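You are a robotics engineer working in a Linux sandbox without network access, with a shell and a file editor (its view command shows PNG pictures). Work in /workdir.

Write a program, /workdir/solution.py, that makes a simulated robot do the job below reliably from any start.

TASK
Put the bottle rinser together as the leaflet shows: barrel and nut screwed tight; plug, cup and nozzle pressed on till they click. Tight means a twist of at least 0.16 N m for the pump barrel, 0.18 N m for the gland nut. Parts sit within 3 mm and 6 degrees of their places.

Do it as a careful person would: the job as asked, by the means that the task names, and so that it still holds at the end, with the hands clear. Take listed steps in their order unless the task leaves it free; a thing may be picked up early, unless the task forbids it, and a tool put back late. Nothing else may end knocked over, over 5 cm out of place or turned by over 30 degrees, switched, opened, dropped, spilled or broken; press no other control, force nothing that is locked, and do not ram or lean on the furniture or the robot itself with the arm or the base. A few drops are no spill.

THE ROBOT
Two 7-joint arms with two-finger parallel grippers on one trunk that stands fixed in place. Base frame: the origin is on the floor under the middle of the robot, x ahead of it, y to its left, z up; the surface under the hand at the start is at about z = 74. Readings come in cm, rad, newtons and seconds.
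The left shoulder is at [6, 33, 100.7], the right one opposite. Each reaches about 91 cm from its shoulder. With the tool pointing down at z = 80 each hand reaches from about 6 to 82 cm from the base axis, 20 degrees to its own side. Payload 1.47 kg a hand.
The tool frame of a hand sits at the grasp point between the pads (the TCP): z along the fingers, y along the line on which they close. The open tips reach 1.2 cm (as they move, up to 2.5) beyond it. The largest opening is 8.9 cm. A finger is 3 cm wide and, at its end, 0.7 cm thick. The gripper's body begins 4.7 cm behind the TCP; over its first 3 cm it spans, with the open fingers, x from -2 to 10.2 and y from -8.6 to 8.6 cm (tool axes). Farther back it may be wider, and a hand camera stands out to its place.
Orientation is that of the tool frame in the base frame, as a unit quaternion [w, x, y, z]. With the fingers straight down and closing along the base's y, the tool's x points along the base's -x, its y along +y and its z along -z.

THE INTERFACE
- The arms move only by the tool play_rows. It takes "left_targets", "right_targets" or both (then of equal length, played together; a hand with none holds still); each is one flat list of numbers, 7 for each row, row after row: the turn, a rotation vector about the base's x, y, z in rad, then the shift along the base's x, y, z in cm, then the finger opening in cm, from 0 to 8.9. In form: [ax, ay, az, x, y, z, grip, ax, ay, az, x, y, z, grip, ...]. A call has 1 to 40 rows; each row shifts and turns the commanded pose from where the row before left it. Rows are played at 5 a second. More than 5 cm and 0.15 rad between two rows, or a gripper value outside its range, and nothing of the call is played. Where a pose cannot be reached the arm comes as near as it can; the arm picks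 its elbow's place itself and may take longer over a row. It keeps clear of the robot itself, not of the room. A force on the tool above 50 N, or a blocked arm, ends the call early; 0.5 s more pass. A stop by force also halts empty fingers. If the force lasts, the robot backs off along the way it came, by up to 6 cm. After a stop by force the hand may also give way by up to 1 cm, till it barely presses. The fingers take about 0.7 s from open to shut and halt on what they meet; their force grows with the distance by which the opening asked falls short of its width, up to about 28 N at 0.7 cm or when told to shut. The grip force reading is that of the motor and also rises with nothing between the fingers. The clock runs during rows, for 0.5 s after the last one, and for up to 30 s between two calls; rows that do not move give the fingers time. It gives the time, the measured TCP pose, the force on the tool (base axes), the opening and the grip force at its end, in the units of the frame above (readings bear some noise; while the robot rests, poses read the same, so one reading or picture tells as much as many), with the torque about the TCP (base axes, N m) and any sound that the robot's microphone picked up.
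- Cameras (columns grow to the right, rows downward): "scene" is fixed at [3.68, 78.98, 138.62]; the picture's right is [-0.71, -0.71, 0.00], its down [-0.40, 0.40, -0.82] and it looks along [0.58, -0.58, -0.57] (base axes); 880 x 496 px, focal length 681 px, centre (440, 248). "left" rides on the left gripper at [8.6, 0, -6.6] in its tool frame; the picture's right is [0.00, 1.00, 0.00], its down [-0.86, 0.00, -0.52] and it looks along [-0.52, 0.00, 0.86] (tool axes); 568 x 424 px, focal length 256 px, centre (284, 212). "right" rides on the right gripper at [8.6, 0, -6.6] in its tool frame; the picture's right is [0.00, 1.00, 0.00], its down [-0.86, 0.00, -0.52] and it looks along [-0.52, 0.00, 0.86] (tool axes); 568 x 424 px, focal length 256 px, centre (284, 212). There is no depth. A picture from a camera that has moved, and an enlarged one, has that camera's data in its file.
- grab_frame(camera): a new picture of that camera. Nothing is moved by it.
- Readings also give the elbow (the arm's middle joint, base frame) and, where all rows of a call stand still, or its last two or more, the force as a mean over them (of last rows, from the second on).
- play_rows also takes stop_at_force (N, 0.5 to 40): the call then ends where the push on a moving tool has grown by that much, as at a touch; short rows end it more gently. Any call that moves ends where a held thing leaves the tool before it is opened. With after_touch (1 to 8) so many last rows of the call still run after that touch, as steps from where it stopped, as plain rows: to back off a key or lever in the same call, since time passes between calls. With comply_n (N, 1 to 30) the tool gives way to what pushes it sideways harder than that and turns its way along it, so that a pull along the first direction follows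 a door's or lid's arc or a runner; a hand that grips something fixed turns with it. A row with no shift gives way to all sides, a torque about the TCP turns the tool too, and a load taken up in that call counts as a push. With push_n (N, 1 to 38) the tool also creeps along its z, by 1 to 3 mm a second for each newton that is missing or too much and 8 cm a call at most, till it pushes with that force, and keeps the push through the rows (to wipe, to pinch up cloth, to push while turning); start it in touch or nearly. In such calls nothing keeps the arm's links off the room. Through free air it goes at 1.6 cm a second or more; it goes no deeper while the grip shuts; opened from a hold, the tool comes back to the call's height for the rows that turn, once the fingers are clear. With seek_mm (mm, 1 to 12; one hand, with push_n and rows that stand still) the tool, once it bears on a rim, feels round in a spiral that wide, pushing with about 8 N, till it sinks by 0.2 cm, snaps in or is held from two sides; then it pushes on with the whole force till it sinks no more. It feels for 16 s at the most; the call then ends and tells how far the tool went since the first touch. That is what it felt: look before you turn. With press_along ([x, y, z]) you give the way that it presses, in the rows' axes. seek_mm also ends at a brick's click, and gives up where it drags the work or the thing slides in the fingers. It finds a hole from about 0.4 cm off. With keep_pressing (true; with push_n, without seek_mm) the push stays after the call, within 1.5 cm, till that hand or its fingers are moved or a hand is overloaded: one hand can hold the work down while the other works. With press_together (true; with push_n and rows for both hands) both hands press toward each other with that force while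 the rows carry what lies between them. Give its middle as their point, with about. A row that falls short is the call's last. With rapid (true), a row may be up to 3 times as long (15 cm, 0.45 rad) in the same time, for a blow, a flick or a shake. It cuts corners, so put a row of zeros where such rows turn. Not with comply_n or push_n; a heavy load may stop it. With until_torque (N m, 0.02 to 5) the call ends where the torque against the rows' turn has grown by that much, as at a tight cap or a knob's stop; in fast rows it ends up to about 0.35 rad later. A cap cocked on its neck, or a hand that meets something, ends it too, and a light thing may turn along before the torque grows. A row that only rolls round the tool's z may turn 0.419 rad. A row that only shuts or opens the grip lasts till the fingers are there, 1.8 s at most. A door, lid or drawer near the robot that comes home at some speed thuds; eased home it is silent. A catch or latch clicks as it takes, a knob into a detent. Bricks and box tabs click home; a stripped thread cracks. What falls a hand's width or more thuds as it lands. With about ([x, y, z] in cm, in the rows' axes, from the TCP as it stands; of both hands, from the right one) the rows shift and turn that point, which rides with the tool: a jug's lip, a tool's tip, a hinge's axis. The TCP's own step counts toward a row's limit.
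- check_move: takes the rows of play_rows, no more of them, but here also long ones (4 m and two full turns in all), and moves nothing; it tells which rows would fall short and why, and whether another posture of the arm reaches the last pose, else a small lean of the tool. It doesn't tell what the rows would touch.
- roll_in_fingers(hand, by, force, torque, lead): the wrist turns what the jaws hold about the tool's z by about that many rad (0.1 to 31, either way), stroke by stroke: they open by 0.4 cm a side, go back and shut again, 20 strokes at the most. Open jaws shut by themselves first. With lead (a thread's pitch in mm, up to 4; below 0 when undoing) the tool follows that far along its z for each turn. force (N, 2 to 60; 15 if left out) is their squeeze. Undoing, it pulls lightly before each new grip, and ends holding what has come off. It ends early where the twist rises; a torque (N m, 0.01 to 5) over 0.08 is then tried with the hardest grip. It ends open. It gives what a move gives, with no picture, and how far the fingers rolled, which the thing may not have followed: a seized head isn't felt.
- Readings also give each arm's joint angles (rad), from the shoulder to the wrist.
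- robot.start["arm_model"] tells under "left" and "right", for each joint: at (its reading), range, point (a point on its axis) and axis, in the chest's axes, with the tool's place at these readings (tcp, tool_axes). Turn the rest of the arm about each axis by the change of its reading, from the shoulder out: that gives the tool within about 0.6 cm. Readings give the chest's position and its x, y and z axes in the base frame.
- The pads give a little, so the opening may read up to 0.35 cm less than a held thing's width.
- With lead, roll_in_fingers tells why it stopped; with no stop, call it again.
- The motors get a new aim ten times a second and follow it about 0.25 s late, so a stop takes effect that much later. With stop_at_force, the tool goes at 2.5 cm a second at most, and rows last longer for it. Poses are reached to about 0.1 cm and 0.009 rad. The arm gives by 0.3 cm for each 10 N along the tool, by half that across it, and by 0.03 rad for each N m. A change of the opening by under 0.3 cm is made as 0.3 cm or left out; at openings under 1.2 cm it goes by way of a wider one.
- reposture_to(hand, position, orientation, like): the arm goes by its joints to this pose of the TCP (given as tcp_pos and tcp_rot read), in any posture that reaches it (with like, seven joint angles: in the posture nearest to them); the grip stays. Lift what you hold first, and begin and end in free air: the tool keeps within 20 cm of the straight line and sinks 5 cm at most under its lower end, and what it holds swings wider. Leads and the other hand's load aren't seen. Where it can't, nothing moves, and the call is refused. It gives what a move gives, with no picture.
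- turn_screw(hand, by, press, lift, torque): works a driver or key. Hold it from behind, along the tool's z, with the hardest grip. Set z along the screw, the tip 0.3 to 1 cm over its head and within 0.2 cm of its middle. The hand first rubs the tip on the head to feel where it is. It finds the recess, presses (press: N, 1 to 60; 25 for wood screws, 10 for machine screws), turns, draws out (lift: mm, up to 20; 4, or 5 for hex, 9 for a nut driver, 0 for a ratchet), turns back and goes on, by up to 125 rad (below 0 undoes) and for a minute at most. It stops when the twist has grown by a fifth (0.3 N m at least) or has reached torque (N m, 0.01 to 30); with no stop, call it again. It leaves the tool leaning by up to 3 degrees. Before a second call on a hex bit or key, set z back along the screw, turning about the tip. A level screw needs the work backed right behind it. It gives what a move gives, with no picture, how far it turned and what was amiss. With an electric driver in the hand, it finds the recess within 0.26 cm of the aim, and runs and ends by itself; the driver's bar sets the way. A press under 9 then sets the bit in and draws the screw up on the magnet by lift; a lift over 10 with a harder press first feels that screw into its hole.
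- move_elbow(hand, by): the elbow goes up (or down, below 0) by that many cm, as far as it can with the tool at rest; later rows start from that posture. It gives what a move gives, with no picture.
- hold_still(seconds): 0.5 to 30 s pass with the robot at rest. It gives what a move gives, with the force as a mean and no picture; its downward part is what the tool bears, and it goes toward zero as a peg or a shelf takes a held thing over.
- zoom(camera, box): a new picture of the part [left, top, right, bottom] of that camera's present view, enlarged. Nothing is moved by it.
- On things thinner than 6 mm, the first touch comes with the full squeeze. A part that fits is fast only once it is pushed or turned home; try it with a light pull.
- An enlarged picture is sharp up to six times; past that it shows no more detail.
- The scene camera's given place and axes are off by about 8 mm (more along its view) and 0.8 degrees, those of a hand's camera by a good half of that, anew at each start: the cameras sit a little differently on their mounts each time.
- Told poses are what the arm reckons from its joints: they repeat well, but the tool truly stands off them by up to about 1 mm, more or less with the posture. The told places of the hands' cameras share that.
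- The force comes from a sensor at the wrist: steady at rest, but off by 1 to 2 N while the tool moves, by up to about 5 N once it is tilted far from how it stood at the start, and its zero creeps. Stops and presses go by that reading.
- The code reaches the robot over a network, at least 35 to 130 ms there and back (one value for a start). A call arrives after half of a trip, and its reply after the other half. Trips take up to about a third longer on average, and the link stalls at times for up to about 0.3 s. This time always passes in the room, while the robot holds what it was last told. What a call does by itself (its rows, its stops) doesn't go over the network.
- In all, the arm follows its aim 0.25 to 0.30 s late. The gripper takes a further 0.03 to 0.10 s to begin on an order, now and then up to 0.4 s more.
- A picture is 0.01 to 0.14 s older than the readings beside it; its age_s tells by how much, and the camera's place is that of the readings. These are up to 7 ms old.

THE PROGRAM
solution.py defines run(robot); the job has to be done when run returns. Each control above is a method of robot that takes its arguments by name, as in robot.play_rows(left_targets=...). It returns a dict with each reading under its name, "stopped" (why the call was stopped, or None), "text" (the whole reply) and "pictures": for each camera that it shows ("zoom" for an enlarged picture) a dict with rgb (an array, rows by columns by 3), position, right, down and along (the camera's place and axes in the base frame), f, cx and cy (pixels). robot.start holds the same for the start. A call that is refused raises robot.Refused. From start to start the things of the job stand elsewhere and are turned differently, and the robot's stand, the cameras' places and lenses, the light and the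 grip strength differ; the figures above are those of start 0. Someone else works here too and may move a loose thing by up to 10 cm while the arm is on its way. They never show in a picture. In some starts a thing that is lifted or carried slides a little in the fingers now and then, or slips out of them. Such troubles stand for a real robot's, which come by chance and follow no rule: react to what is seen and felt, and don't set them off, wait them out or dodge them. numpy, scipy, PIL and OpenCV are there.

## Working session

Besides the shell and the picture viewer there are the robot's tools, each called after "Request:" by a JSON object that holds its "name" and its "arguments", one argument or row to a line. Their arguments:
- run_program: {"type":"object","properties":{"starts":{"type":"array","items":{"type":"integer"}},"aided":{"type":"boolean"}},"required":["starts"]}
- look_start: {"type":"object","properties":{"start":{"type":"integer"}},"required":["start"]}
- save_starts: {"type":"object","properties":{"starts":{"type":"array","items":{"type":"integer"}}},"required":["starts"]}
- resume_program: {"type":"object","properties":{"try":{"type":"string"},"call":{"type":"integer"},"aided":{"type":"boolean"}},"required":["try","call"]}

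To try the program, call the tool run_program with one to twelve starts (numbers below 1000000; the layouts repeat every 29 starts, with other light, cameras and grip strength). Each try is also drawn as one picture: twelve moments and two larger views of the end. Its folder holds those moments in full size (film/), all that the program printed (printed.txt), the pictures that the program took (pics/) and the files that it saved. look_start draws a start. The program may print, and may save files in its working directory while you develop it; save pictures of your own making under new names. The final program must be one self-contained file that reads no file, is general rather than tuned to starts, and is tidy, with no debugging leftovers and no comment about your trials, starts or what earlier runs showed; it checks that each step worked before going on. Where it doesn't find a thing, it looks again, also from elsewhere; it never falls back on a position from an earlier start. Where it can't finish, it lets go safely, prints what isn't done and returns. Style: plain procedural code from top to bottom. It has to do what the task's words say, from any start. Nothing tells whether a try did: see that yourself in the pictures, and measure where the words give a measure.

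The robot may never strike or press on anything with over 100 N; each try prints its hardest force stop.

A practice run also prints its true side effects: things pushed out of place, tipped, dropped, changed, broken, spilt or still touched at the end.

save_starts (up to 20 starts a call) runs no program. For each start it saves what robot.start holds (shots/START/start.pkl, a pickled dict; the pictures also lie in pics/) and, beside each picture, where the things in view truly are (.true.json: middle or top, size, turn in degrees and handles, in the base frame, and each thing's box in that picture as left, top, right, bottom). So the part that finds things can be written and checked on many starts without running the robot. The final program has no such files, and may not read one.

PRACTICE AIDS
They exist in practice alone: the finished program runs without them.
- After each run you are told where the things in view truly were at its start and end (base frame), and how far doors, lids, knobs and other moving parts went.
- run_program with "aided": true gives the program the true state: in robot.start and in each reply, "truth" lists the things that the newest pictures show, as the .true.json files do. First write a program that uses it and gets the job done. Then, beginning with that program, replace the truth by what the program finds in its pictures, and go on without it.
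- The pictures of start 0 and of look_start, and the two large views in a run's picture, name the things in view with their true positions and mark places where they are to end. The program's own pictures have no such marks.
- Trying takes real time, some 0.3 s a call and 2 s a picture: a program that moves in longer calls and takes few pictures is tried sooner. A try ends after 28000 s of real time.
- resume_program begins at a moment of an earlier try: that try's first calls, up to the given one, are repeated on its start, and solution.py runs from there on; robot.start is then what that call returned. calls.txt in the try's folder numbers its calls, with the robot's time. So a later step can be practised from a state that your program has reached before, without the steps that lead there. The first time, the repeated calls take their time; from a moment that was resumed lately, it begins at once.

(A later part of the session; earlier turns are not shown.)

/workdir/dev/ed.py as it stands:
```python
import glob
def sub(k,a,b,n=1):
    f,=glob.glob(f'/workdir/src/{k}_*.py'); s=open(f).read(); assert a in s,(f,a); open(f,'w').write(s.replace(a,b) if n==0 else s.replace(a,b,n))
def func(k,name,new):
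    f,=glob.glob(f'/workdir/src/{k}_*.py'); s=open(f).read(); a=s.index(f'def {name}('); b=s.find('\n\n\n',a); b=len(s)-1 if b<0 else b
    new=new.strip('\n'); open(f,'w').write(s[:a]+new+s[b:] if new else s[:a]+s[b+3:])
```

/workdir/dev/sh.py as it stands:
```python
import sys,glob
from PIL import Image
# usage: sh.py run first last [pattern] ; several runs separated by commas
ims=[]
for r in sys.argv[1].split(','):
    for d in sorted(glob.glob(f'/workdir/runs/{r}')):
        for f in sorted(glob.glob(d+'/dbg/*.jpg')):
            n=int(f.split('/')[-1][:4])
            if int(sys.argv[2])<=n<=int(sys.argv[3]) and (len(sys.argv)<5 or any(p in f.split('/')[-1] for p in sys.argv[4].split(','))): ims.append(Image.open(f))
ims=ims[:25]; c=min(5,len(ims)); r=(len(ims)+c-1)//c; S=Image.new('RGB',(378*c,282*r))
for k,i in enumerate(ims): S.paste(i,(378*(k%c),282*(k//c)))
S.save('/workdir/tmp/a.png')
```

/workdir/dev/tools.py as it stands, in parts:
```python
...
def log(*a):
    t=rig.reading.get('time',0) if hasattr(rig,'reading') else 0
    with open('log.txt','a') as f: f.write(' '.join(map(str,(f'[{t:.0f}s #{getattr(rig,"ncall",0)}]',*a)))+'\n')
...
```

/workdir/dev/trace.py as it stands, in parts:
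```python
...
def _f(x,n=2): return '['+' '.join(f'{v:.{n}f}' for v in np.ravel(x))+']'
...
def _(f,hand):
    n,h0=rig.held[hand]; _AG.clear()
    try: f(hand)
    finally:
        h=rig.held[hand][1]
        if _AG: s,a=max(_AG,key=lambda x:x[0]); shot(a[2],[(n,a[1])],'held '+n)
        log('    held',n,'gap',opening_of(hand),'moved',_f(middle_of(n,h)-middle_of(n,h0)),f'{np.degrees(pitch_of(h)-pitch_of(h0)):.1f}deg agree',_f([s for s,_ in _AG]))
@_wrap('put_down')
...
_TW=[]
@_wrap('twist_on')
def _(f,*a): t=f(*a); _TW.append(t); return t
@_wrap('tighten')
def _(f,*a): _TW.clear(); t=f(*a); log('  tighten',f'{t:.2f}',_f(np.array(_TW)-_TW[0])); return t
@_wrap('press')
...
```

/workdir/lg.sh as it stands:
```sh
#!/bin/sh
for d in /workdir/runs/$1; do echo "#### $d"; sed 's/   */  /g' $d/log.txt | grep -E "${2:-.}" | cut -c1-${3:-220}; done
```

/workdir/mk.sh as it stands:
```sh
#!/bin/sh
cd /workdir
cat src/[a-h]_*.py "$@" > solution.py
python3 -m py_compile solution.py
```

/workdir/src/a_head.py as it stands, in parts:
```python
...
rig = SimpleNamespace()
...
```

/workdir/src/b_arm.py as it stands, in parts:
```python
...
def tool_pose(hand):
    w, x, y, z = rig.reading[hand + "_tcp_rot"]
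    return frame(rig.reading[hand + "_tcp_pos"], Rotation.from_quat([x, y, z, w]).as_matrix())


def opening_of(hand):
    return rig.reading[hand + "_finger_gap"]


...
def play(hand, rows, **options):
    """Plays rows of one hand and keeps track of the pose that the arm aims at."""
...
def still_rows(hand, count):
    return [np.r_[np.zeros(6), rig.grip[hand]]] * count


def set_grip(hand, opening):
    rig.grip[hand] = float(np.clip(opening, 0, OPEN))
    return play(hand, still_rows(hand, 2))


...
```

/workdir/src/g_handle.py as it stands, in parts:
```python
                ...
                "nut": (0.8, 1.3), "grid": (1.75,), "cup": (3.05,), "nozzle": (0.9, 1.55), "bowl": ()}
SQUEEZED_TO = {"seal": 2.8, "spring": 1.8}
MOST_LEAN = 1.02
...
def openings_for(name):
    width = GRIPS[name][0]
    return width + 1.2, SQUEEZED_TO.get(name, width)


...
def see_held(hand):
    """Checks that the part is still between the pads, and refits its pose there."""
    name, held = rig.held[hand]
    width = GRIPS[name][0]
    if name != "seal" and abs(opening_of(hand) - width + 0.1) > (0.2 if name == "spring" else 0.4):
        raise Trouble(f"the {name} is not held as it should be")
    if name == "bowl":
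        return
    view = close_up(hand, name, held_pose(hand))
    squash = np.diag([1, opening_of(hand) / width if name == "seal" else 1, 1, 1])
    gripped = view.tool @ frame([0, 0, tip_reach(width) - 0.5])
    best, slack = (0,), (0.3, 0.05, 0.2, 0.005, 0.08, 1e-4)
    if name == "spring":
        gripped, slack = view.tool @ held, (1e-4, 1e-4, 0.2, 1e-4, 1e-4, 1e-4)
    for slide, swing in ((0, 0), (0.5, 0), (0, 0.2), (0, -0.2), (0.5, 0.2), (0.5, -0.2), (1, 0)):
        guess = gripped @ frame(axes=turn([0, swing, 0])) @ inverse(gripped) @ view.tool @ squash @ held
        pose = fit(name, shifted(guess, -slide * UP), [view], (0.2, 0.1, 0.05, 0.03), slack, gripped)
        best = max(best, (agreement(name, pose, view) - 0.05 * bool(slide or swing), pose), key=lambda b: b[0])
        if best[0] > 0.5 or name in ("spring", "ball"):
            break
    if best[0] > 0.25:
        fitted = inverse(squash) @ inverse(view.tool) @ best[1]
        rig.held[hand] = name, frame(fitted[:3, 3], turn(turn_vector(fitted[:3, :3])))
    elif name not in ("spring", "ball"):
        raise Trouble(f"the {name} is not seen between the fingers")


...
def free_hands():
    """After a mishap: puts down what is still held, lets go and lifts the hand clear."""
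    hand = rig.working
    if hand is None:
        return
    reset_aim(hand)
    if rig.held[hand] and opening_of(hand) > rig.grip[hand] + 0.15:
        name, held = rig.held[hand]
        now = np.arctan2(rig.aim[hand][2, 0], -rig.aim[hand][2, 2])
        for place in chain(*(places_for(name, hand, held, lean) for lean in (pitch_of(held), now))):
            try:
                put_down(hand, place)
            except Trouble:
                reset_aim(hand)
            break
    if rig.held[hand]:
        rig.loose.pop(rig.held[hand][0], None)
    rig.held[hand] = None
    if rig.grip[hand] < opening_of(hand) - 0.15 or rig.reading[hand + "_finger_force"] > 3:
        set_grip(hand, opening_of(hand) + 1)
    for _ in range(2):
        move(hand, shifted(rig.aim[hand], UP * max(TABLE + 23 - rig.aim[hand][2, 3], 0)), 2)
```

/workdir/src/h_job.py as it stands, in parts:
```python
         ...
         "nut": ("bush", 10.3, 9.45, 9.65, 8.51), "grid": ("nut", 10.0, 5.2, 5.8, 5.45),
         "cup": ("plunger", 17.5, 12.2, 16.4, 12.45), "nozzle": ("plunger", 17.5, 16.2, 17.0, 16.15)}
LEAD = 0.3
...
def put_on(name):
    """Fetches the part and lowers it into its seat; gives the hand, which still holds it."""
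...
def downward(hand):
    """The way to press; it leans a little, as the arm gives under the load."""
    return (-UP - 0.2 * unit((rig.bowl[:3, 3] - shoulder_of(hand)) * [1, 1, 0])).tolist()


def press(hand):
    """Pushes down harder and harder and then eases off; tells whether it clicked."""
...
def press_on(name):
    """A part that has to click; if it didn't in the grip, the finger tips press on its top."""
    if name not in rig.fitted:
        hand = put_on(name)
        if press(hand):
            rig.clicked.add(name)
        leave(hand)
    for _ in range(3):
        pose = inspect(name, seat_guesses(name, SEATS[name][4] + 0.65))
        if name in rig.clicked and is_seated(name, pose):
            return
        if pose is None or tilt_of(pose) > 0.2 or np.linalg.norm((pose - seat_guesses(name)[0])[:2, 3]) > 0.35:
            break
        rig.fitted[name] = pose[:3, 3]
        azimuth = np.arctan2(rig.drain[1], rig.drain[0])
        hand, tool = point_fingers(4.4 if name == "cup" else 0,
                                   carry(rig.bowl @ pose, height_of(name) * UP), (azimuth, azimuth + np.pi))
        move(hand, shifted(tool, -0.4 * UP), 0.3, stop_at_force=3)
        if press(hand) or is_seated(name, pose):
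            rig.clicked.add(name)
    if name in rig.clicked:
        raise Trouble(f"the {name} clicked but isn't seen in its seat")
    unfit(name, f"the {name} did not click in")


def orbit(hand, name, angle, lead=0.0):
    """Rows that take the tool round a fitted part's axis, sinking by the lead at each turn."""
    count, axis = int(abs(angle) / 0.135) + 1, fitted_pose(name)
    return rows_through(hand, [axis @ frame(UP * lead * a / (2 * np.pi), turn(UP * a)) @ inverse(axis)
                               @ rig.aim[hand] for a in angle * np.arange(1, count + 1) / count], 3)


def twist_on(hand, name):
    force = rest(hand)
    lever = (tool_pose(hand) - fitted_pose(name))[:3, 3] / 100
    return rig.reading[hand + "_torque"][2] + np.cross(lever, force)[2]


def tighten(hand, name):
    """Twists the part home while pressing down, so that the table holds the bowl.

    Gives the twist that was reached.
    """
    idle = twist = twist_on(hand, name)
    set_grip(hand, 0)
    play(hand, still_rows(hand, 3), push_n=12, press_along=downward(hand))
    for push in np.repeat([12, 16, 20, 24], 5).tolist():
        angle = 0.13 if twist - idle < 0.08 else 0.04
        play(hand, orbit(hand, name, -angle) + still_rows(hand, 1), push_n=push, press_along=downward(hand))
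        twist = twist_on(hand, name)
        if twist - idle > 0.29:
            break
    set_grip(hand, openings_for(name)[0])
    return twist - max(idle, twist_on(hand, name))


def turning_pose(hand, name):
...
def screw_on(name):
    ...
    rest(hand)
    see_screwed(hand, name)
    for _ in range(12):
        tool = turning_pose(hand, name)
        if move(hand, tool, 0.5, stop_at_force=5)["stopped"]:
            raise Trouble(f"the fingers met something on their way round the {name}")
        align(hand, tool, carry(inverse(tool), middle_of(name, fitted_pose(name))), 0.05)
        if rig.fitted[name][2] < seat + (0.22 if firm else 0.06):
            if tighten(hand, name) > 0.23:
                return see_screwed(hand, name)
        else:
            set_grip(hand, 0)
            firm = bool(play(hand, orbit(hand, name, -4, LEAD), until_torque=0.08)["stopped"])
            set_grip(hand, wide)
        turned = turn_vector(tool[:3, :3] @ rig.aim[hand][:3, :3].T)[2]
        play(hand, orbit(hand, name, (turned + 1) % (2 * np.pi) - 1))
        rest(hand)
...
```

```bash
cd /workdir; ./lg.sh '033_start*'
```

```text
#### /workdir/runs/033_start0
[893s #681] == lay_in plunger cpu 1
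[902s #687]  look plunger [72.90 -3.16 75.00] t0.0 err[0.00 -0.06 0.04] tt0 scores [0.80]
[902s #687]  take plunger right pitch 0.25 lean 14 roll 0 clear 0.60 [-1.93 0.00 8.44]
[913s #697]  held plunger gap 0.88 moved [-0.04 -0.01 -0.03] 0.4deg agree [0.66]
[917s #699]  play_rows right {} [50.93 -1.60 93.60] heard: thud | stopped in row 8 (right hand): the held thing left the tool
[917s #699] !! the right hand was stopped: stopped in row 8 (right hand): the held thing left the tool; the commanded pose is now the measured one
[946s #734]  parts 6s bush[50 7] nut[65 -19] nozzle[60 -20] cup[75 -15] grid[66 49] plunger[55 8] missing []
[964s #741]  look plunger [54.81 3.58 76.32] t99.1 err[0.03 0.06 -0.02] tt98 scores [0.66 0.39]
[964s #741]  take plunger left pitch -0.96 lean 44 roll 0 clear 0.60 [4.10 0.00 5.59]
[979s #751]  held plunger gap 0.88 moved [-0.11 -0.03 0.07] 1.0deg agree [0.73]
[987s #756]  held plunger gap 0.88 moved [-0.01 0.01 0.03] 0.3deg agree [0.75]
[990s #758]  play_rows left {'stop_at_force': 2.5} [41.99 19.38 80.65] stopped in row 5 (left hand): touch; the commanded pose now lies on the row's line, as far along as the tool got
[995s #762]  put down plunger [39.67 20.02 74.16] t0.2 low 74.16
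[1004s #769]  look plunger [39.86 19.98 74.00] t0.0 err[-0.04 -0.02 0.04] tt0 scores [0.82]
[1004s #769]  take plunger left pitch -0.00 lean 0 roll 0 clear 0.60 [0.00 0.00 8.68]
[1016s #779]  held plunger gap 0.88 moved [-0.09 -0.00 -0.03] 1.1deg agree [0.63]
[1020s #783]  held plunger gap 0.88 moved [0.01 -0.00 -0.11] -0.8deg agree [0.79]
[1020s #785]  hover plunger bowl moved [-0.01 0.01] 0.74 guide [-0.04 0.04] 0.87
[1035s #796]  play_rows left {'stop_at_force': 3} [34.26 -0.07 90.30] stopped in row 9 (left hand): touch; the commanded pose now lies on the row's line, as far along as the tool got
[1036s #797]  put on plunger [0.01 0.04 7.73] t0.3 F [-0.5 -0.1 0.4]
[1047s #809]  inspect plunger [0.06 0.00 7.73] t0.1 [0.79 0.77] true [0.1 0.0 7.7]
[1047s #809] == lay_in bush cpu 9
[1055s #816]  look bush [50.35 6.75 75.00] t0.0 err[-0.05 0.05 -0.01] tt0 scores [0.78]
[1055s #816]  take bush left pitch -0.00 lean 0 roll -0 clear 0.60 [0.00 0.00 3.80]
[1066s #826]  held bush gap 1.72 moved [-0.10 -0.01 0.03] 0.4deg agree [0.72]
[1071s #830]  held bush gap 1.72 moved [-0.00 0.00 0.00] 0.1deg agree [0.68]
[1071s #832]  hover bush bowl moved [-0.02 0.00] 0.76 guide [0.04 0.02] 0.78
[1081s #837]  play_rows left {'stop_at_force': 3} [34.34 -0.21 87.17] stopped in row 22 (left hand): touch; the commanded pose now lies on the row's line, as far along as the tool got
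[1082s #838]  put on bush [0.02 0.01 9.35] t0.1 F [-1.2 0.1 -0.2]
[1097s #851]  inspect bush [0.02 -0.01 8.85] t0.8 [0.76 0.61] true [0.0 0.0 8.8]
[1097s #851] == screw_on nut cpu 11
[1112s #858]  look nut [65.16 -18.53 74.00] t0.0 err[-0.04 -0.03 -0.01] tt0 scores [0.69 0.07]
[1112s #858]  take nut right pitch -0.00 lean 0 roll -0 clear 0.60 [0.00 0.00 3.17]
[1124s #868]  held nut gap 4.2 moved [-0.01 -0.00 0.05] -0.1deg agree [0.67]
[1130s #872]  held nut gap 4.2 moved [-0.03 -0.00 0.02] 0.2deg agree [0.67]
[1130s #874]  hover nut bowl moved [-0.01 -0.03] 0.75 guide [-0.02 -0.02] 0.79
[1142s #881]  play_rows right {'stop_at_force': 3} [34.23 -0.18 86.65] stopped in row 4 (right hand): touch; the commanded pose now lies on the row's line, as far along as the tool got
[1144s #882]  put on nut [-0.03 -0.04 9.39] t0.2 F [0.1 -1.1 -0.1]
[1154s #891]  screwed nut [0.01 -0.00 9.43] t0.1 0.79 [34.25 -0.22]
[1179s #903]  screwed nut [0.03 -0.00 9.22] t0.1 0.83 [34.51 -0.30]
[1199s #913]  screwed nut [0.04 -0.01 9.04] t0.1 0.79 [34.59 -0.26]
[1219s #923]  screwed nut [0.05 -0.01 8.87] t0.1 0.81 [34.81 -0.38]
[1244s #939]  screwed nut [0.04 -0.01 8.67] t0.1 0.76 [34.98 -0.43]
[1259s #948]  play_rows right {'until_torque': 0.08} [36.41 -1.32 84.76] stopped in row 28 (right hand): the torque grew by the amount asked
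[1267s #953]  screwed nut [0.04 -0.01 8.53] t0.1 0.79 [35.28 -0.52]
[1317s #1001]  tighten 0.23 [0.00 0.05 0.24 0.25 0.21 0.24 0.20 0.23 0.17 0.19 0.21 0.16 0.18 0.15 0.15 0.12 0.02 0.09 0.01 0.14 0.23 -0.03]
[1320s #1005]  screwed nut [0.05 -0.02 8.52] t0.1 0.83 [35.25 -0.47]
[1378s #1059]  tighten 0.20 [0.00 0.26 0.25 0.25 0.29 0.27 0.29 0.20 0.22 0.19 0.25 0.17 0.18 0.17 0.19 0.10 0.06 0.08 -0.00 0.04 0.20 -0.05]
[1381s #1063]  screwed nut [0.06 -0.02 8.53] t0.1 0.84 [35.18 -0.56]
[1404s #1083]  tighten 0.34 [0.00 0.26 0.28 0.25 0.27 0.34 -0.01]
[1404s #1085]  screwed nut [0.04 -0.03 8.50] t0.1 0.79 [35.24 -0.48]
[1404s #1085] == lay_in grid cpu 14
[1420s #1093]  look grid [66.22 48.60 75.00] t0.0 err[0.02 0.00 -0.01] tt0 scores [0.98 0.11 0.07]
[1420s #1093]  take grid left pitch -0.65 lean 37 roll -0 clear 0.60 [1.96 0.00 3.24]
[1424s #1094]  posture left [0.6 1.0 -0.9 1.6 0.1 0.8 -1.6] planned [-0.0 0.7 -0.0 1.6 -0.8 1.0 -1.1] off [0.00 0.00 0.01 -0.02 0.08 -0.01]
[1434s #1103]  held grid gap 5.48 moved [-0.01 -0.01 0.03] -0.1deg agree [0.76]
[1442s #1107]  held grid gap 5.48 moved [-0.00 -0.00 -0.00] 0.1deg agree [0.81]
[1442s #1109]  hover grid bowl moved [0.04 0.07] 0.82 guide [-0.02 0.01] 0.74
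[1460s #1120]  play_rows left {'stop_at_force': 3} [35.40 -0.78 83.21] stopped in row 12 (left hand): touch; the commanded pose now lies on the row's line, as far along as the tool got
[1461s #1121]  put on grid [0.03 -0.01 5.51] t0.2 F [-0.3 -0.3 0.3]
[1474s #1133]  inspect grid [0.03 0.00 5.41] t0.2 [0.89 0.91] true [0.1 0.1 5.5]
[1474s #1133] == press_on cup cpu 16
[1479s #1134]  posture left [0.9 -1.4 -0.7 2.5 -0.7 1.9 -1.2] planned [-0.4 -0.9 0.0 2.6 0.0 1.4 -2.1] off [-0.00 -0.00 0.00 -0.06 -0.03 -0.02]
[1488s #1140]  look cup [75.44 -15.15 75.00] t0.0 err[0.04 -0.05 0.01] tt0 scores [0.89]
[1488s #1140]  take cup right pitch 0.20 lean 11 roll -0 clear 0.60 [-0.62 0.00 4.74]
[1500s #1150]  held cup gap 4.96 moved [-0.35 -0.01 0.37] 1.5deg agree [0.43 0.52 0.24 0.24 0.16 0.43 0.12]
[1507s #1154]  held cup gap 4.96 moved [-0.10 -0.00 0.03] 1.5deg agree [0.58]
[1507s #1156]  hover cup bowl moved [0.00 -0.06] 0.41 guide [0.02 0.01] 0.71
[1516s #1163]  play_rows right {'stop_at_force': 3} [35.25 -0.67 96.00] stopped in row 4 (right hand): touch; the commanded pose now lies on the row's line, as far along as the tool got
[1520s #1168]  held cup gap 4.96 moved [-0.03 -0.01 -0.05] 3.0deg agree [0.54]
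[1520s #1170]  hover cup bowl moved [-0.02 0.01] 0.49 guide [0.05 0.04] 0.68
[1527s #1175]  play_rows right {'stop_at_force': 3} [35.09 -0.70 95.99] stopped in row 4 (right hand): touch; the commanded pose now lies on the row's line, as far along as the tool got
[1531s #1180]  held cup gap 4.96 moved [-0.01 -0.00 -0.03] 1.6deg agree [0.54]
[1531s #1182]  hover cup bowl moved [0.04 0.01] 0.47 guide [0.03 0.03] 0.62
[1542s #1191]  play_rows right {'stop_at_force': 3} [35.19 -0.63 95.99] stopped in row 4 (right hand): touch; the commanded pose now lies on the row's line, as far along as the tool got
[1545s #1196]  held cup gap 4.96 moved [-0.01 -0.00 0.00] 0.2deg agree [0.51]
[1545s #1198]  hover cup bowl moved [-0.01 -0.01] 0.40 guide [0.04 0.03] 0.58
[1561s #1212]  align 6 0.025
[1562s #1213]  play_rows right {'stop_at_force': 3} [35.13 -0.94 95.98] stopped in row 4 (right hand): touch; the commanded pose now lies on the row's line, as far along as the tool got
[1566s #1218]  held cup gap 4.96 moved [-0.00 0.00 0.00] 0.0deg agree [0.51]
[1566s #1220]  hover cup bowl moved [-0.00 0.02] 0.48 guide [0.04 0.03] 0.59
[1573s #1225]  play_rows right {'stop_at_force': 3} [35.26 -0.88 95.99] stopped in row 4 (right hand): touch; the commanded pose now lies on the row's line, as far along as the tool got
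[1577s #1230]  held cup gap 4.96 moved [-0.00 0.00 0.00] -0.0deg agree [0.52]
[1577s #1232]  hover cup bowl moved [-0.00 -0.01] 0.39 guide [0.03 0.04] 0.57
[1584s #1237]  play_rows right {'stop_at_force': 3} [35.00 -0.73 96.00] stopped in row 4 (right hand): touch; the commanded pose now lies on the row's line, as far along as the tool got
[1585s #1238] !! the cup won't go in
[1592s #1243]  held cup gap 4.96 moved [-0.05 0.01 0.03] 0.4deg agree [0.51]
[1600s #1249]  put down cup [39.95 -19.94 73.72] t0.1 low 73.72
[1609s #1257]  look cup [40.33 -20.11 74.00] t0.0 err[0.03 -0.01 0.01] tt0 scores [0.89]
[1609s #1257]  take cup right pitch -0.00 lean 0 roll 0 clear 0.60 [0.00 0.00 4.80]
[1620s #1267]  held cup gap 5.16 moved [-0.07 -0.00 0.11] 0.1deg agree [0.45 0.18 0.17 0.21 0.16 0.26 0.14]
[1626s #1271]  held cup gap 5.08 moved [-0.04 0.01 0.03] 0.2deg agree [0.52]
[1626s #1273]  hover cup bowl moved [0.01 -0.00] 0.40 guide [0.01 0.02] 0.72
[1644s #1286]  play_rows right {'stop_at_force': 3} [35.31 -0.44 91.46] stopped in row 14 (right hand): touch; the commanded pose now lies on the row's line, as far along as the tool got
[1645s #1287]  put on cup [0.00 -0.01 12.48] t0.2 F [0.6 -0.3 0.6]
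[1650s #1291]  play_rows right {'push_n': 22} [35.36 -0.39 91.02] heard: snap
[1657s #1298]  press True -0.43
[1669s #1310]  inspect cup [0.04 -0.04 12.35] t0.4 [0.84 0.88] true [0.1 0.0 12.5]
[1669s #1310] == press_on nozzle cpu 20
[1679s #1317]  look nozzle [59.90 -20.09 74.00] t0.0 err[0.00 0.01 0.00] tt0 scores [0.88]
[1679s #1317]  take nozzle right pitch -0.00 lean 0 roll -0 clear 0.60 [0.00 0.00 3.00]
[1690s #1327]  held nozzle gap 1.68 moved [-0.08 0.01 0.02] 0.3deg agree [0.73]
[1696s #1331]  held nozzle gap 1.68 moved [-0.02 0.00 0.02] 0.0deg agree [0.74]
[1696s #1333]  hover nozzle bowl moved [-0.01 0.04] 0.44 guide [0.06 -0.05] 0.71
[1703s #1338]  play_rows right {'stop_at_force': 3} [35.46 -0.34 93.96] stopped in row 5 (right hand): touch; the commanded pose now lies on the row's line, as far along as the tool got
[1707s #1343]  held nozzle gap 1.68 moved [-0.02 0.00 0.02] -0.1deg agree [0.72]
[1707s #1345]  hover nozzle bowl moved [0.03 -0.02] 0.39 guide [0.04 -0.04] 0.71
[1722s #1358]  play_rows right {'stop_at_force': 3} [35.44 -0.28 93.97] stopped in row 5 (right hand): touch; the commanded pose now lies on the row's line, as far along as the tool got
[1723s #1359]  put on nozzle [-0.06 0.03 16.98] t0.1 F [0.9 0.1 1.4]
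[1727s #1362]  play_rows right {'push_n': 17} [35.32 -0.41 93.03] heard: snap
[1734s #1369]  press True -0.91
[1740s #1374]  posture right [0.7 -0.1 0.1 2.1 0.0 1.1 0.8] planned [0.8 -0.1 -0.0 2.1 -0.0 1.2 0.8] off [0.00 0.01 0.00 -0.08 -0.14 -0.51]
[1746s #1381]  inspect nozzle [0.02 -0.02 16.04] t2.0 [0.67 0.68] true [0.1 0.0 16.1]
[1746s #1381] END cpu 21
```

```bash
cd /workdir && python3 dev/sh.py '033_start0' 1140 1400 'look_cup,held_cup,check,held_nozzle,guide_nozzle'; cat tmp/p1.out | cut -c1-250
```

```text
0 look 0.0s plunger: direct r b0.25 lean14 roll0 cl0.60 0.0s
1 look 0.1s barrel(0): STAND l b0.45 lean26 roll0 cl0.60 -> [39. 20.] lean26 1.6s | plunger: direct r b0.25 lean14 roll0 cl0.60 0.1s
2 look 0.0s strainer: direct l b-0.00 lean12 roll0 cl0.60 0.1s | plug(90): STAND r b-0.62 lean54 roll0 cl0.60 -> [ 40. -22.] lean36 0.1s | nut: direct r b-0.00 lean4 roll0 cl0.60 0.0s
3 look 0.1s strainer: direct l b-0.25 lean6 roll0 cl0.60 0.1s | seal: direct l b-0.00 lean24 roll0 cl0.60 0.0s | barrel(90): LAY l b-1.57 lean30 roll-29 cl0.60 -> [40. 20.] lean0 1.1s | nut: direct r b-0.00 lean22 roll0 cl0.60 0.0s | cup(54): LAY r b
5 look 0.0s barrel(90): STAND l b0.96 lean35 roll0 cl0.60 -> [39. 19.] lean55 0.2s | plunger: direct r b0.25 lean14 roll0 cl0.60 0.3s
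6 look 0.0s seal: direct l b-0.00 lean21 roll0 cl0.60 0.0s | barrel(91): STAND l b-0.80 lean45 roll0 cl0.60 -> [41. 20.] lean46 0.1s | plunger: direct r b0.25 lean14 roll0 cl0.60 0.0s | nut: direct r b-0.00 lean25 roll0 cl0.60 0.0s
7 look 0.1s seal: direct l b-0.00 lean25 roll0 cl0.35 0.0s | barrel(0): STAND l b0.45 lean26 roll-0 cl0.60 -> [39. 20.] lean26 0.5s | plunger: direct r b0.25 lean14 roll-0 cl0.60 0.0s | bush: direct l b-0.00 lean40 roll0 cl0.60 0.3s | cup: direct r b
8 look 0.1s seal: direct l b-0.00 lean23 roll0 cl0.60 0.0s | spring(90): LAY r b-1.56 lean15 roll15 cl0.48 -> [ 40. -20.] lean0 1.0s | plunger: direct r b0.25 lean14 roll0 cl0.60 0.0s
9 look 0.0s seal: direct l b-0.00 lean28 roll0 cl0.60 0.0s | plunger: direct r b0.25 lean14 roll0 cl0.60 0.0s | cup: direct r b-0.00 lean56 roll0 cl0.60 0.0s
10 look 0.0s barrel(0): STAND r b0.45 lean26 roll0 cl0.60 -> [ 37. -21.] lean26 0.4s | nut: direct r b-0.00 lean23 roll0 cl0.60 0.0s
11 look 0.0s strainer: direct l b-0.25 lean8 roll0 cl0.60 0.0s | barrel(90): STAND l b-0.80 lean44 roll0 cl0.60 -> [41. 20.] lean46 0.1s | plunger: direct r b0.25 lean14 roll0 cl0.60 0.0s | cup(0): STAND l b0.62 lean36 roll0 cl0.60 -> [39. 19.] lean3
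12 look 0.1s strainer: direct l b-0.00 lean12 roll0 cl0.60 0.0s | barrel(0): STAND r b0.45 lean26 roll0 cl0.57 -> [ 37. -21.] lean26 1.6s | spring(90): STAND r b0.96 lean38 roll15 cl0.60 -> [ 41. -22.] lean55 0.3s | plunger: direct r b0.25 lean14 rol
13 look 0.1s strainer: direct l b-0.00 lean16 roll0 cl0.60 0.0s | nut: direct r b-0.00 lean24 roll0 cl0.60 0.0s | cup(55): STAND r b0.96 lean12 roll-12 cl0.60 -> [ 39. -19.] lean55 0.2s
15 look 0.1s plunger: direct r b0.25 lean14 roll0 cl0.60 0.0s | bush: direct r b-0.00 lean36 roll0 cl0.60 0.0s | cup: direct l b0.20 lean11 roll0 cl0.60 0.0s
```

View /workdir/tmp/a.png

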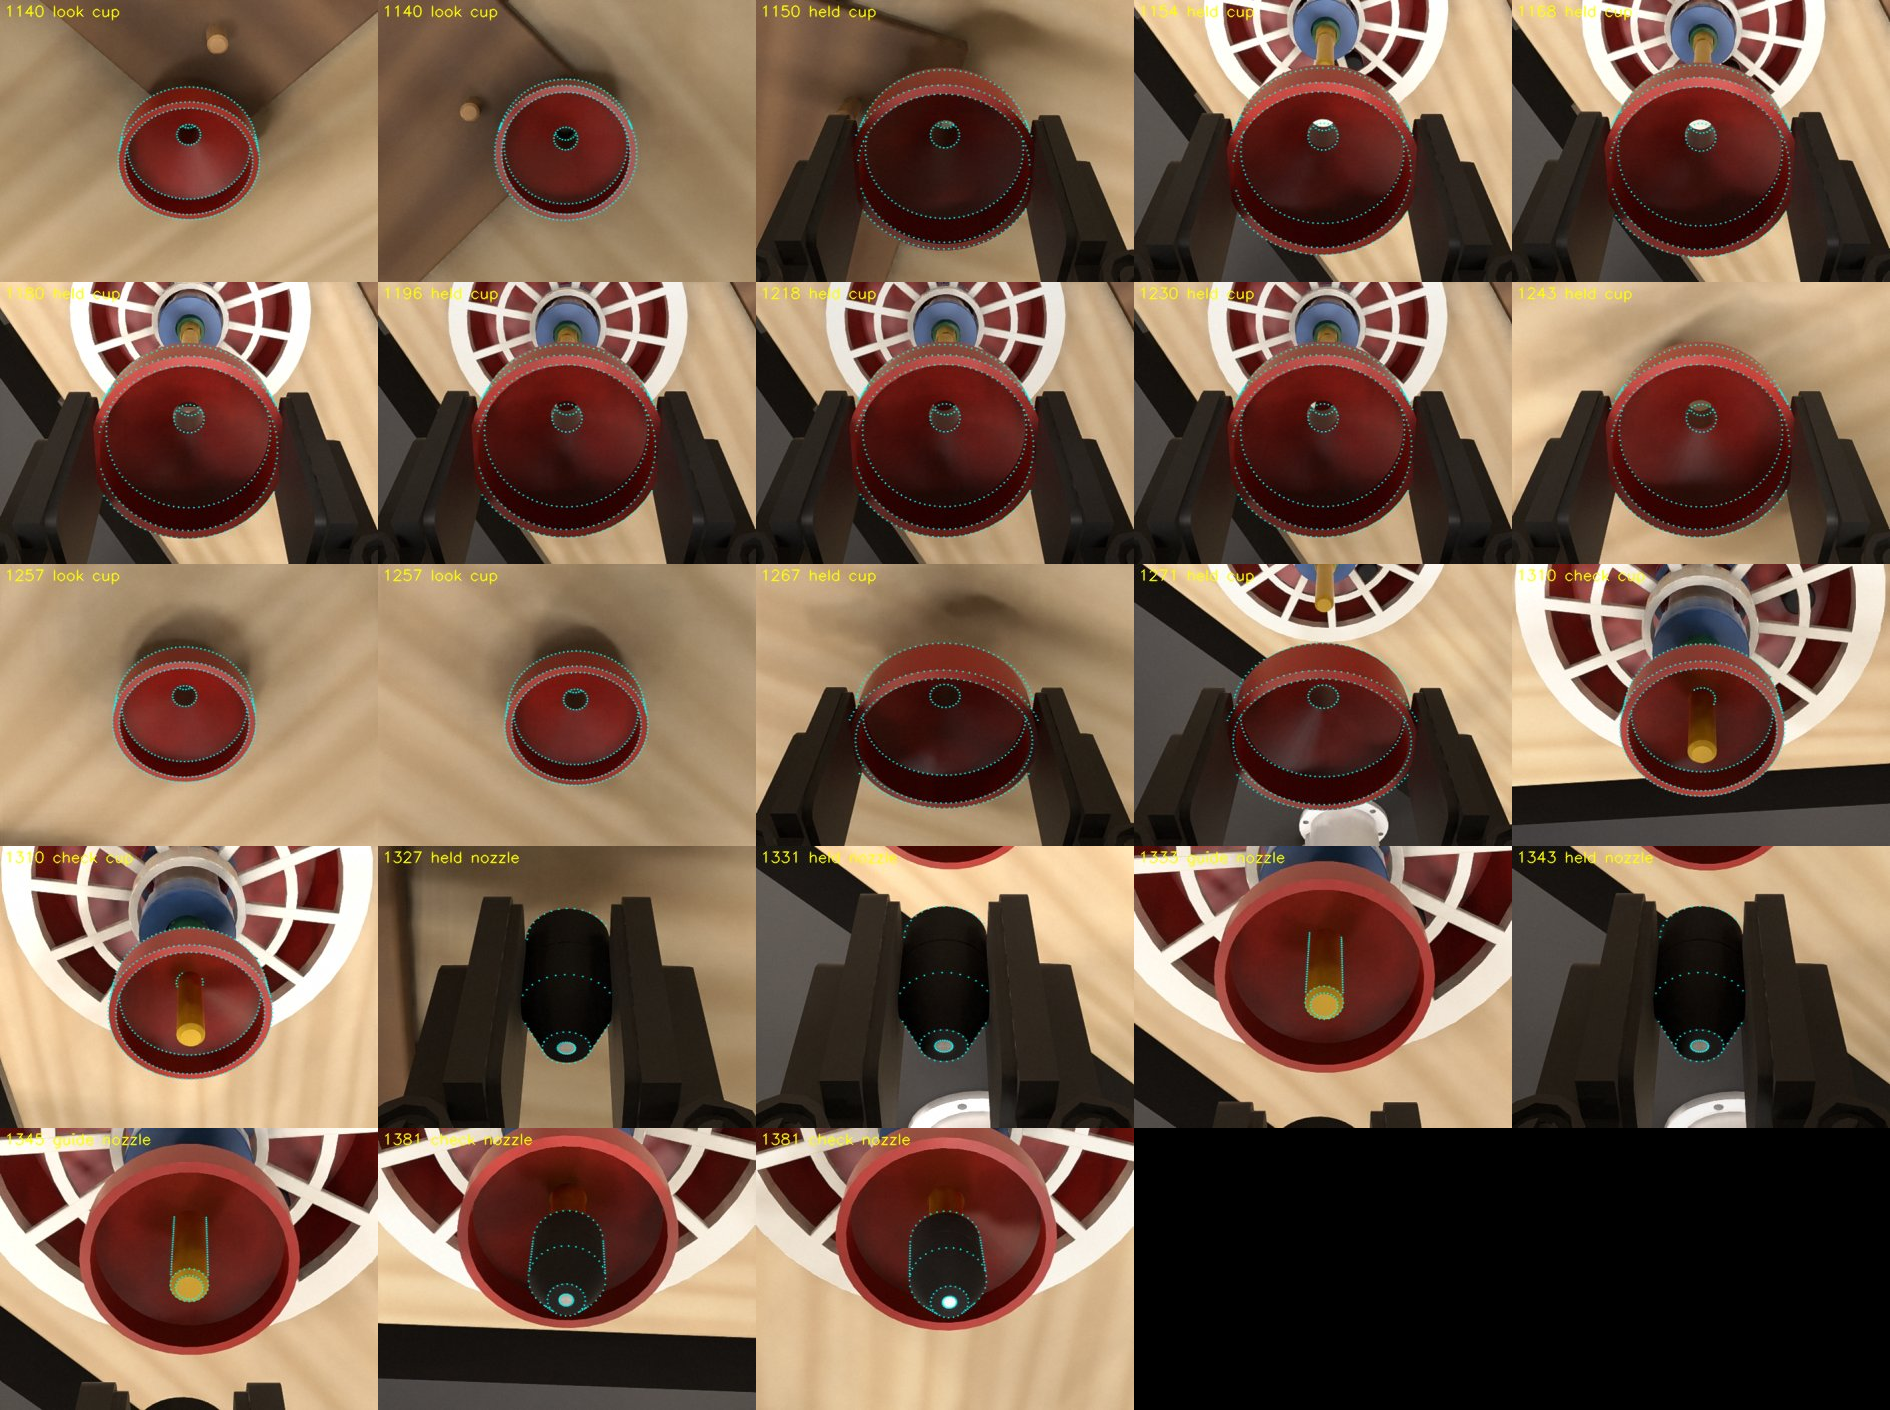

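```bash
cd /workdir && ls runs/032_start0/pics | sed 's/^[0-9]*_//' | sort | uniq -c; awk '{print $0}' runs/032_start0/calls.txt | head -5 | cut -c1-200; grep -o 'play_rows\|hold_still\|zoom\|reposture' runs/032_start0/calls.txt | sort | uniq -c; ls -l --time-style=full-iso runs/032_start0/dbg | awk '{print $7,$9}' | sed -n '2,60p' | cut -c1-8,19-60 | paste - - -
```

```text
      1 left.json
      1 left.png
      1 right.json
      1 right.png
      1 scene.json
      1 scene.png
    219 zoom.json
    219 zoom.png
1 2.5 s reposture_to
2 5.2 s reposture_to
3 8.6 s play_rows
4 9.7 s hold_still
5 9.7 s zoom
    206 hold_still
    349 play_rows
      2 reposture
    219 zoom
13:58:18 0066_0_look_bowl.jpg	13:58:18 0066_1_look_bowl.jpg	13:59:23 0115_2_look_bowl.jpg
13:59:23 0115_3_look_bowl.jpg	14:00:41 0185_4_look_strainer.jpg	14:00:41 0185_5_look_strainer.jpg
14:00:50 0195_6_held_strainer.jpg	14:00:57 0200_7_held_strainer.jpg	14:00:58 0202_8_guide_strainer.jpg
14:01:20 0224_0_check_strainer.jpg	14:01:20 0224_9_check_strainer.jpg	14:01:31 0231_1_look_plug.jpg
14:01:32 0231_2_look_plug.jpg	14:01:43 0241_3_held_plug.jpg	14:01:53 0246_4_held_plug.jpg
14:01:54 0248_5_guide_plug.jpg	14:02:41 0282_6_check_plug.jpg	14:02:41 0282_7_check_plug.jpg
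14:02:52 0289_8_look_seal.jpg	14:02:52 0289_9_look_seal.jpg	14:03:03 0299_0_held_seal.jpg
14:03:11 0304_1_held_seal.jpg	14:03:12 0306_2_guide_seal.jpg	14:03:36 0329_3_check_seal.jpg
14:03:36 0329_4_check_seal.jpg	14:03:51 0344_5_check_seal.jpg	14:03:51 0344_6_check_seal.jpg
14:03:58 0350_7_look_barrel.jpg	14:03:58 0350_8_look_barrel.jpg	14:04:09 0360_9_held_barrel.jpg
14:04:16 0365_0_held_barrel.jpg	14:04:17 0367_1_guide_barrel.jpg	14:04:39 0382_2_screw_barrel.jpg
14:05:06 0394_3_screw_barrel.jpg	14:05:28 0404_4_screw_barrel.jpg	14:05:52 0414_5_screw_barrel.jpg
14:06:23 0428_6_screw_barrel.jpg	14:06:40 0438_7_screw_barrel.jpg	14:07:26 0474_8_screw_barrel.jpg
14:07:40 0487_0_look_ball.jpg	14:07:40 0487_9_look_ball.jpg	14:08:05 0513_1_look_ball.jpg
14:08:05 0513_2_look_ball.jpg	14:08:45 0550_3_look_ball.jpg	14:08:45 0550_4_look_ball.jpg
14:08:55 0560_5_held_ball.jpg	14:09:01 0564_6_held_ball.jpg	14:09:02 0566_7_guide_ball.jpg
14:09:20 0580_8_bore_ball.jpg	14:09:27 0586_0_look_spring.jpg	14:09:27 0586_9_look_spring.jpg
14:09:36 0595_1_held_spring.jpg	14:09:41 0599_2_held_spring.jpg	14:09:42 0601_3_guide_spring.jpg
14:10:01 0617_4_held_spring.jpg	14:10:02 0619_5_guide_spring.jpg	14:10:25 0637_6_held_spring.jpg
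14:10:26 0639_7_guide_spring.jpg	14:10:57 0665_8_held_spring.jpg	
```

```bash
cd /workdir && cat > tmp/e.py <<'E'
exec(open('/workdir/dev/ed.py').read())
sub('g','SQUEEZED_TO = {"seal": 2.8, "spring": 1.8}','SQUEEZED_TO = {"seal": 2.8, "spring": 1.8, "cup": 5.0}')
sub('g','opening_of(hand) / width if name == "seal" else 1','opening_of(hand) / width if name in ("seal", "cup") else 1')
sub('g','opening_of(hand) > rig.grip[hand] + 0.15','opening_of(hand) > rig.grip[hand] + 0.1')
sub('h','"nozzle": ("plunger", 17.5, 16.2, 17.0, 16.15)','"nozzle": ("plunger", 17.5, 16.2, 17.1, 16.15)')
sub('h','''        hand = put_on(name)
        if press(hand):''','''        hand = put_on(name)
        set_grip(hand, 0)
        if press(hand):''')
func('h','tighten','''
def tighten(hand, name):
    """Twists the part home while pressing down, so that the table holds the bowl.

    Gives the twist that was reached.
    """
    twists = [twist_on(hand, name)]
    set_grip(hand, 0)
    play(hand, still_rows(hand, 3), push_n=11, press_along=downward(hand))
    for push in [11] * 5 + [13] * 3 + [15] * 2:
        angle = 0.13 if twists[-1] - twists[0] < 0.08 else 0.04
        play(hand, orbit(hand, name, -angle) + still_rows(hand, 1), push_n=push, press_along=downward(hand))
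        twists.append(twist_on(hand, name))
        if twists[-1] - twists[0] > 0.27:
            break
    set_grip(hand, openings_for(name)[0])
    return max(twists) - max(twists[0], twist_on(hand, name))
''')
sub('h','tighten(hand, name) > 0.23','tighten(hand, name) > 0.22')
s=open('dev/trace.py').read()
s=s.replace("log('    held',n,'gap',opening_of(hand),","log('    held',n,'gap',opening_of(hand),rig.reading[hand+'_finger_force'],")
s=s.replace("t=f(*a); _TW.append(t); return t","t=f(*a); _TW.append(t); _TZ.append(tool_pose(a[0])[2,3]); return t").replace("_TW=[]","_TW=[]; _TZ=[]").replace("_TW.clear();","_TW.clear(); _TZ.clear();").replace("_f(np.array(_TW)-_TW[0]));","_f(np.array(_TW)-_TW[0]),'z',_f(np.array(_TZ)-_TZ[0],1));")
open('dev/trace.py','w').write(s)
E
python3 tmp/e.py; ./mk.sh dev/tools.py dev/trace.py
```

```text
(no output)
```

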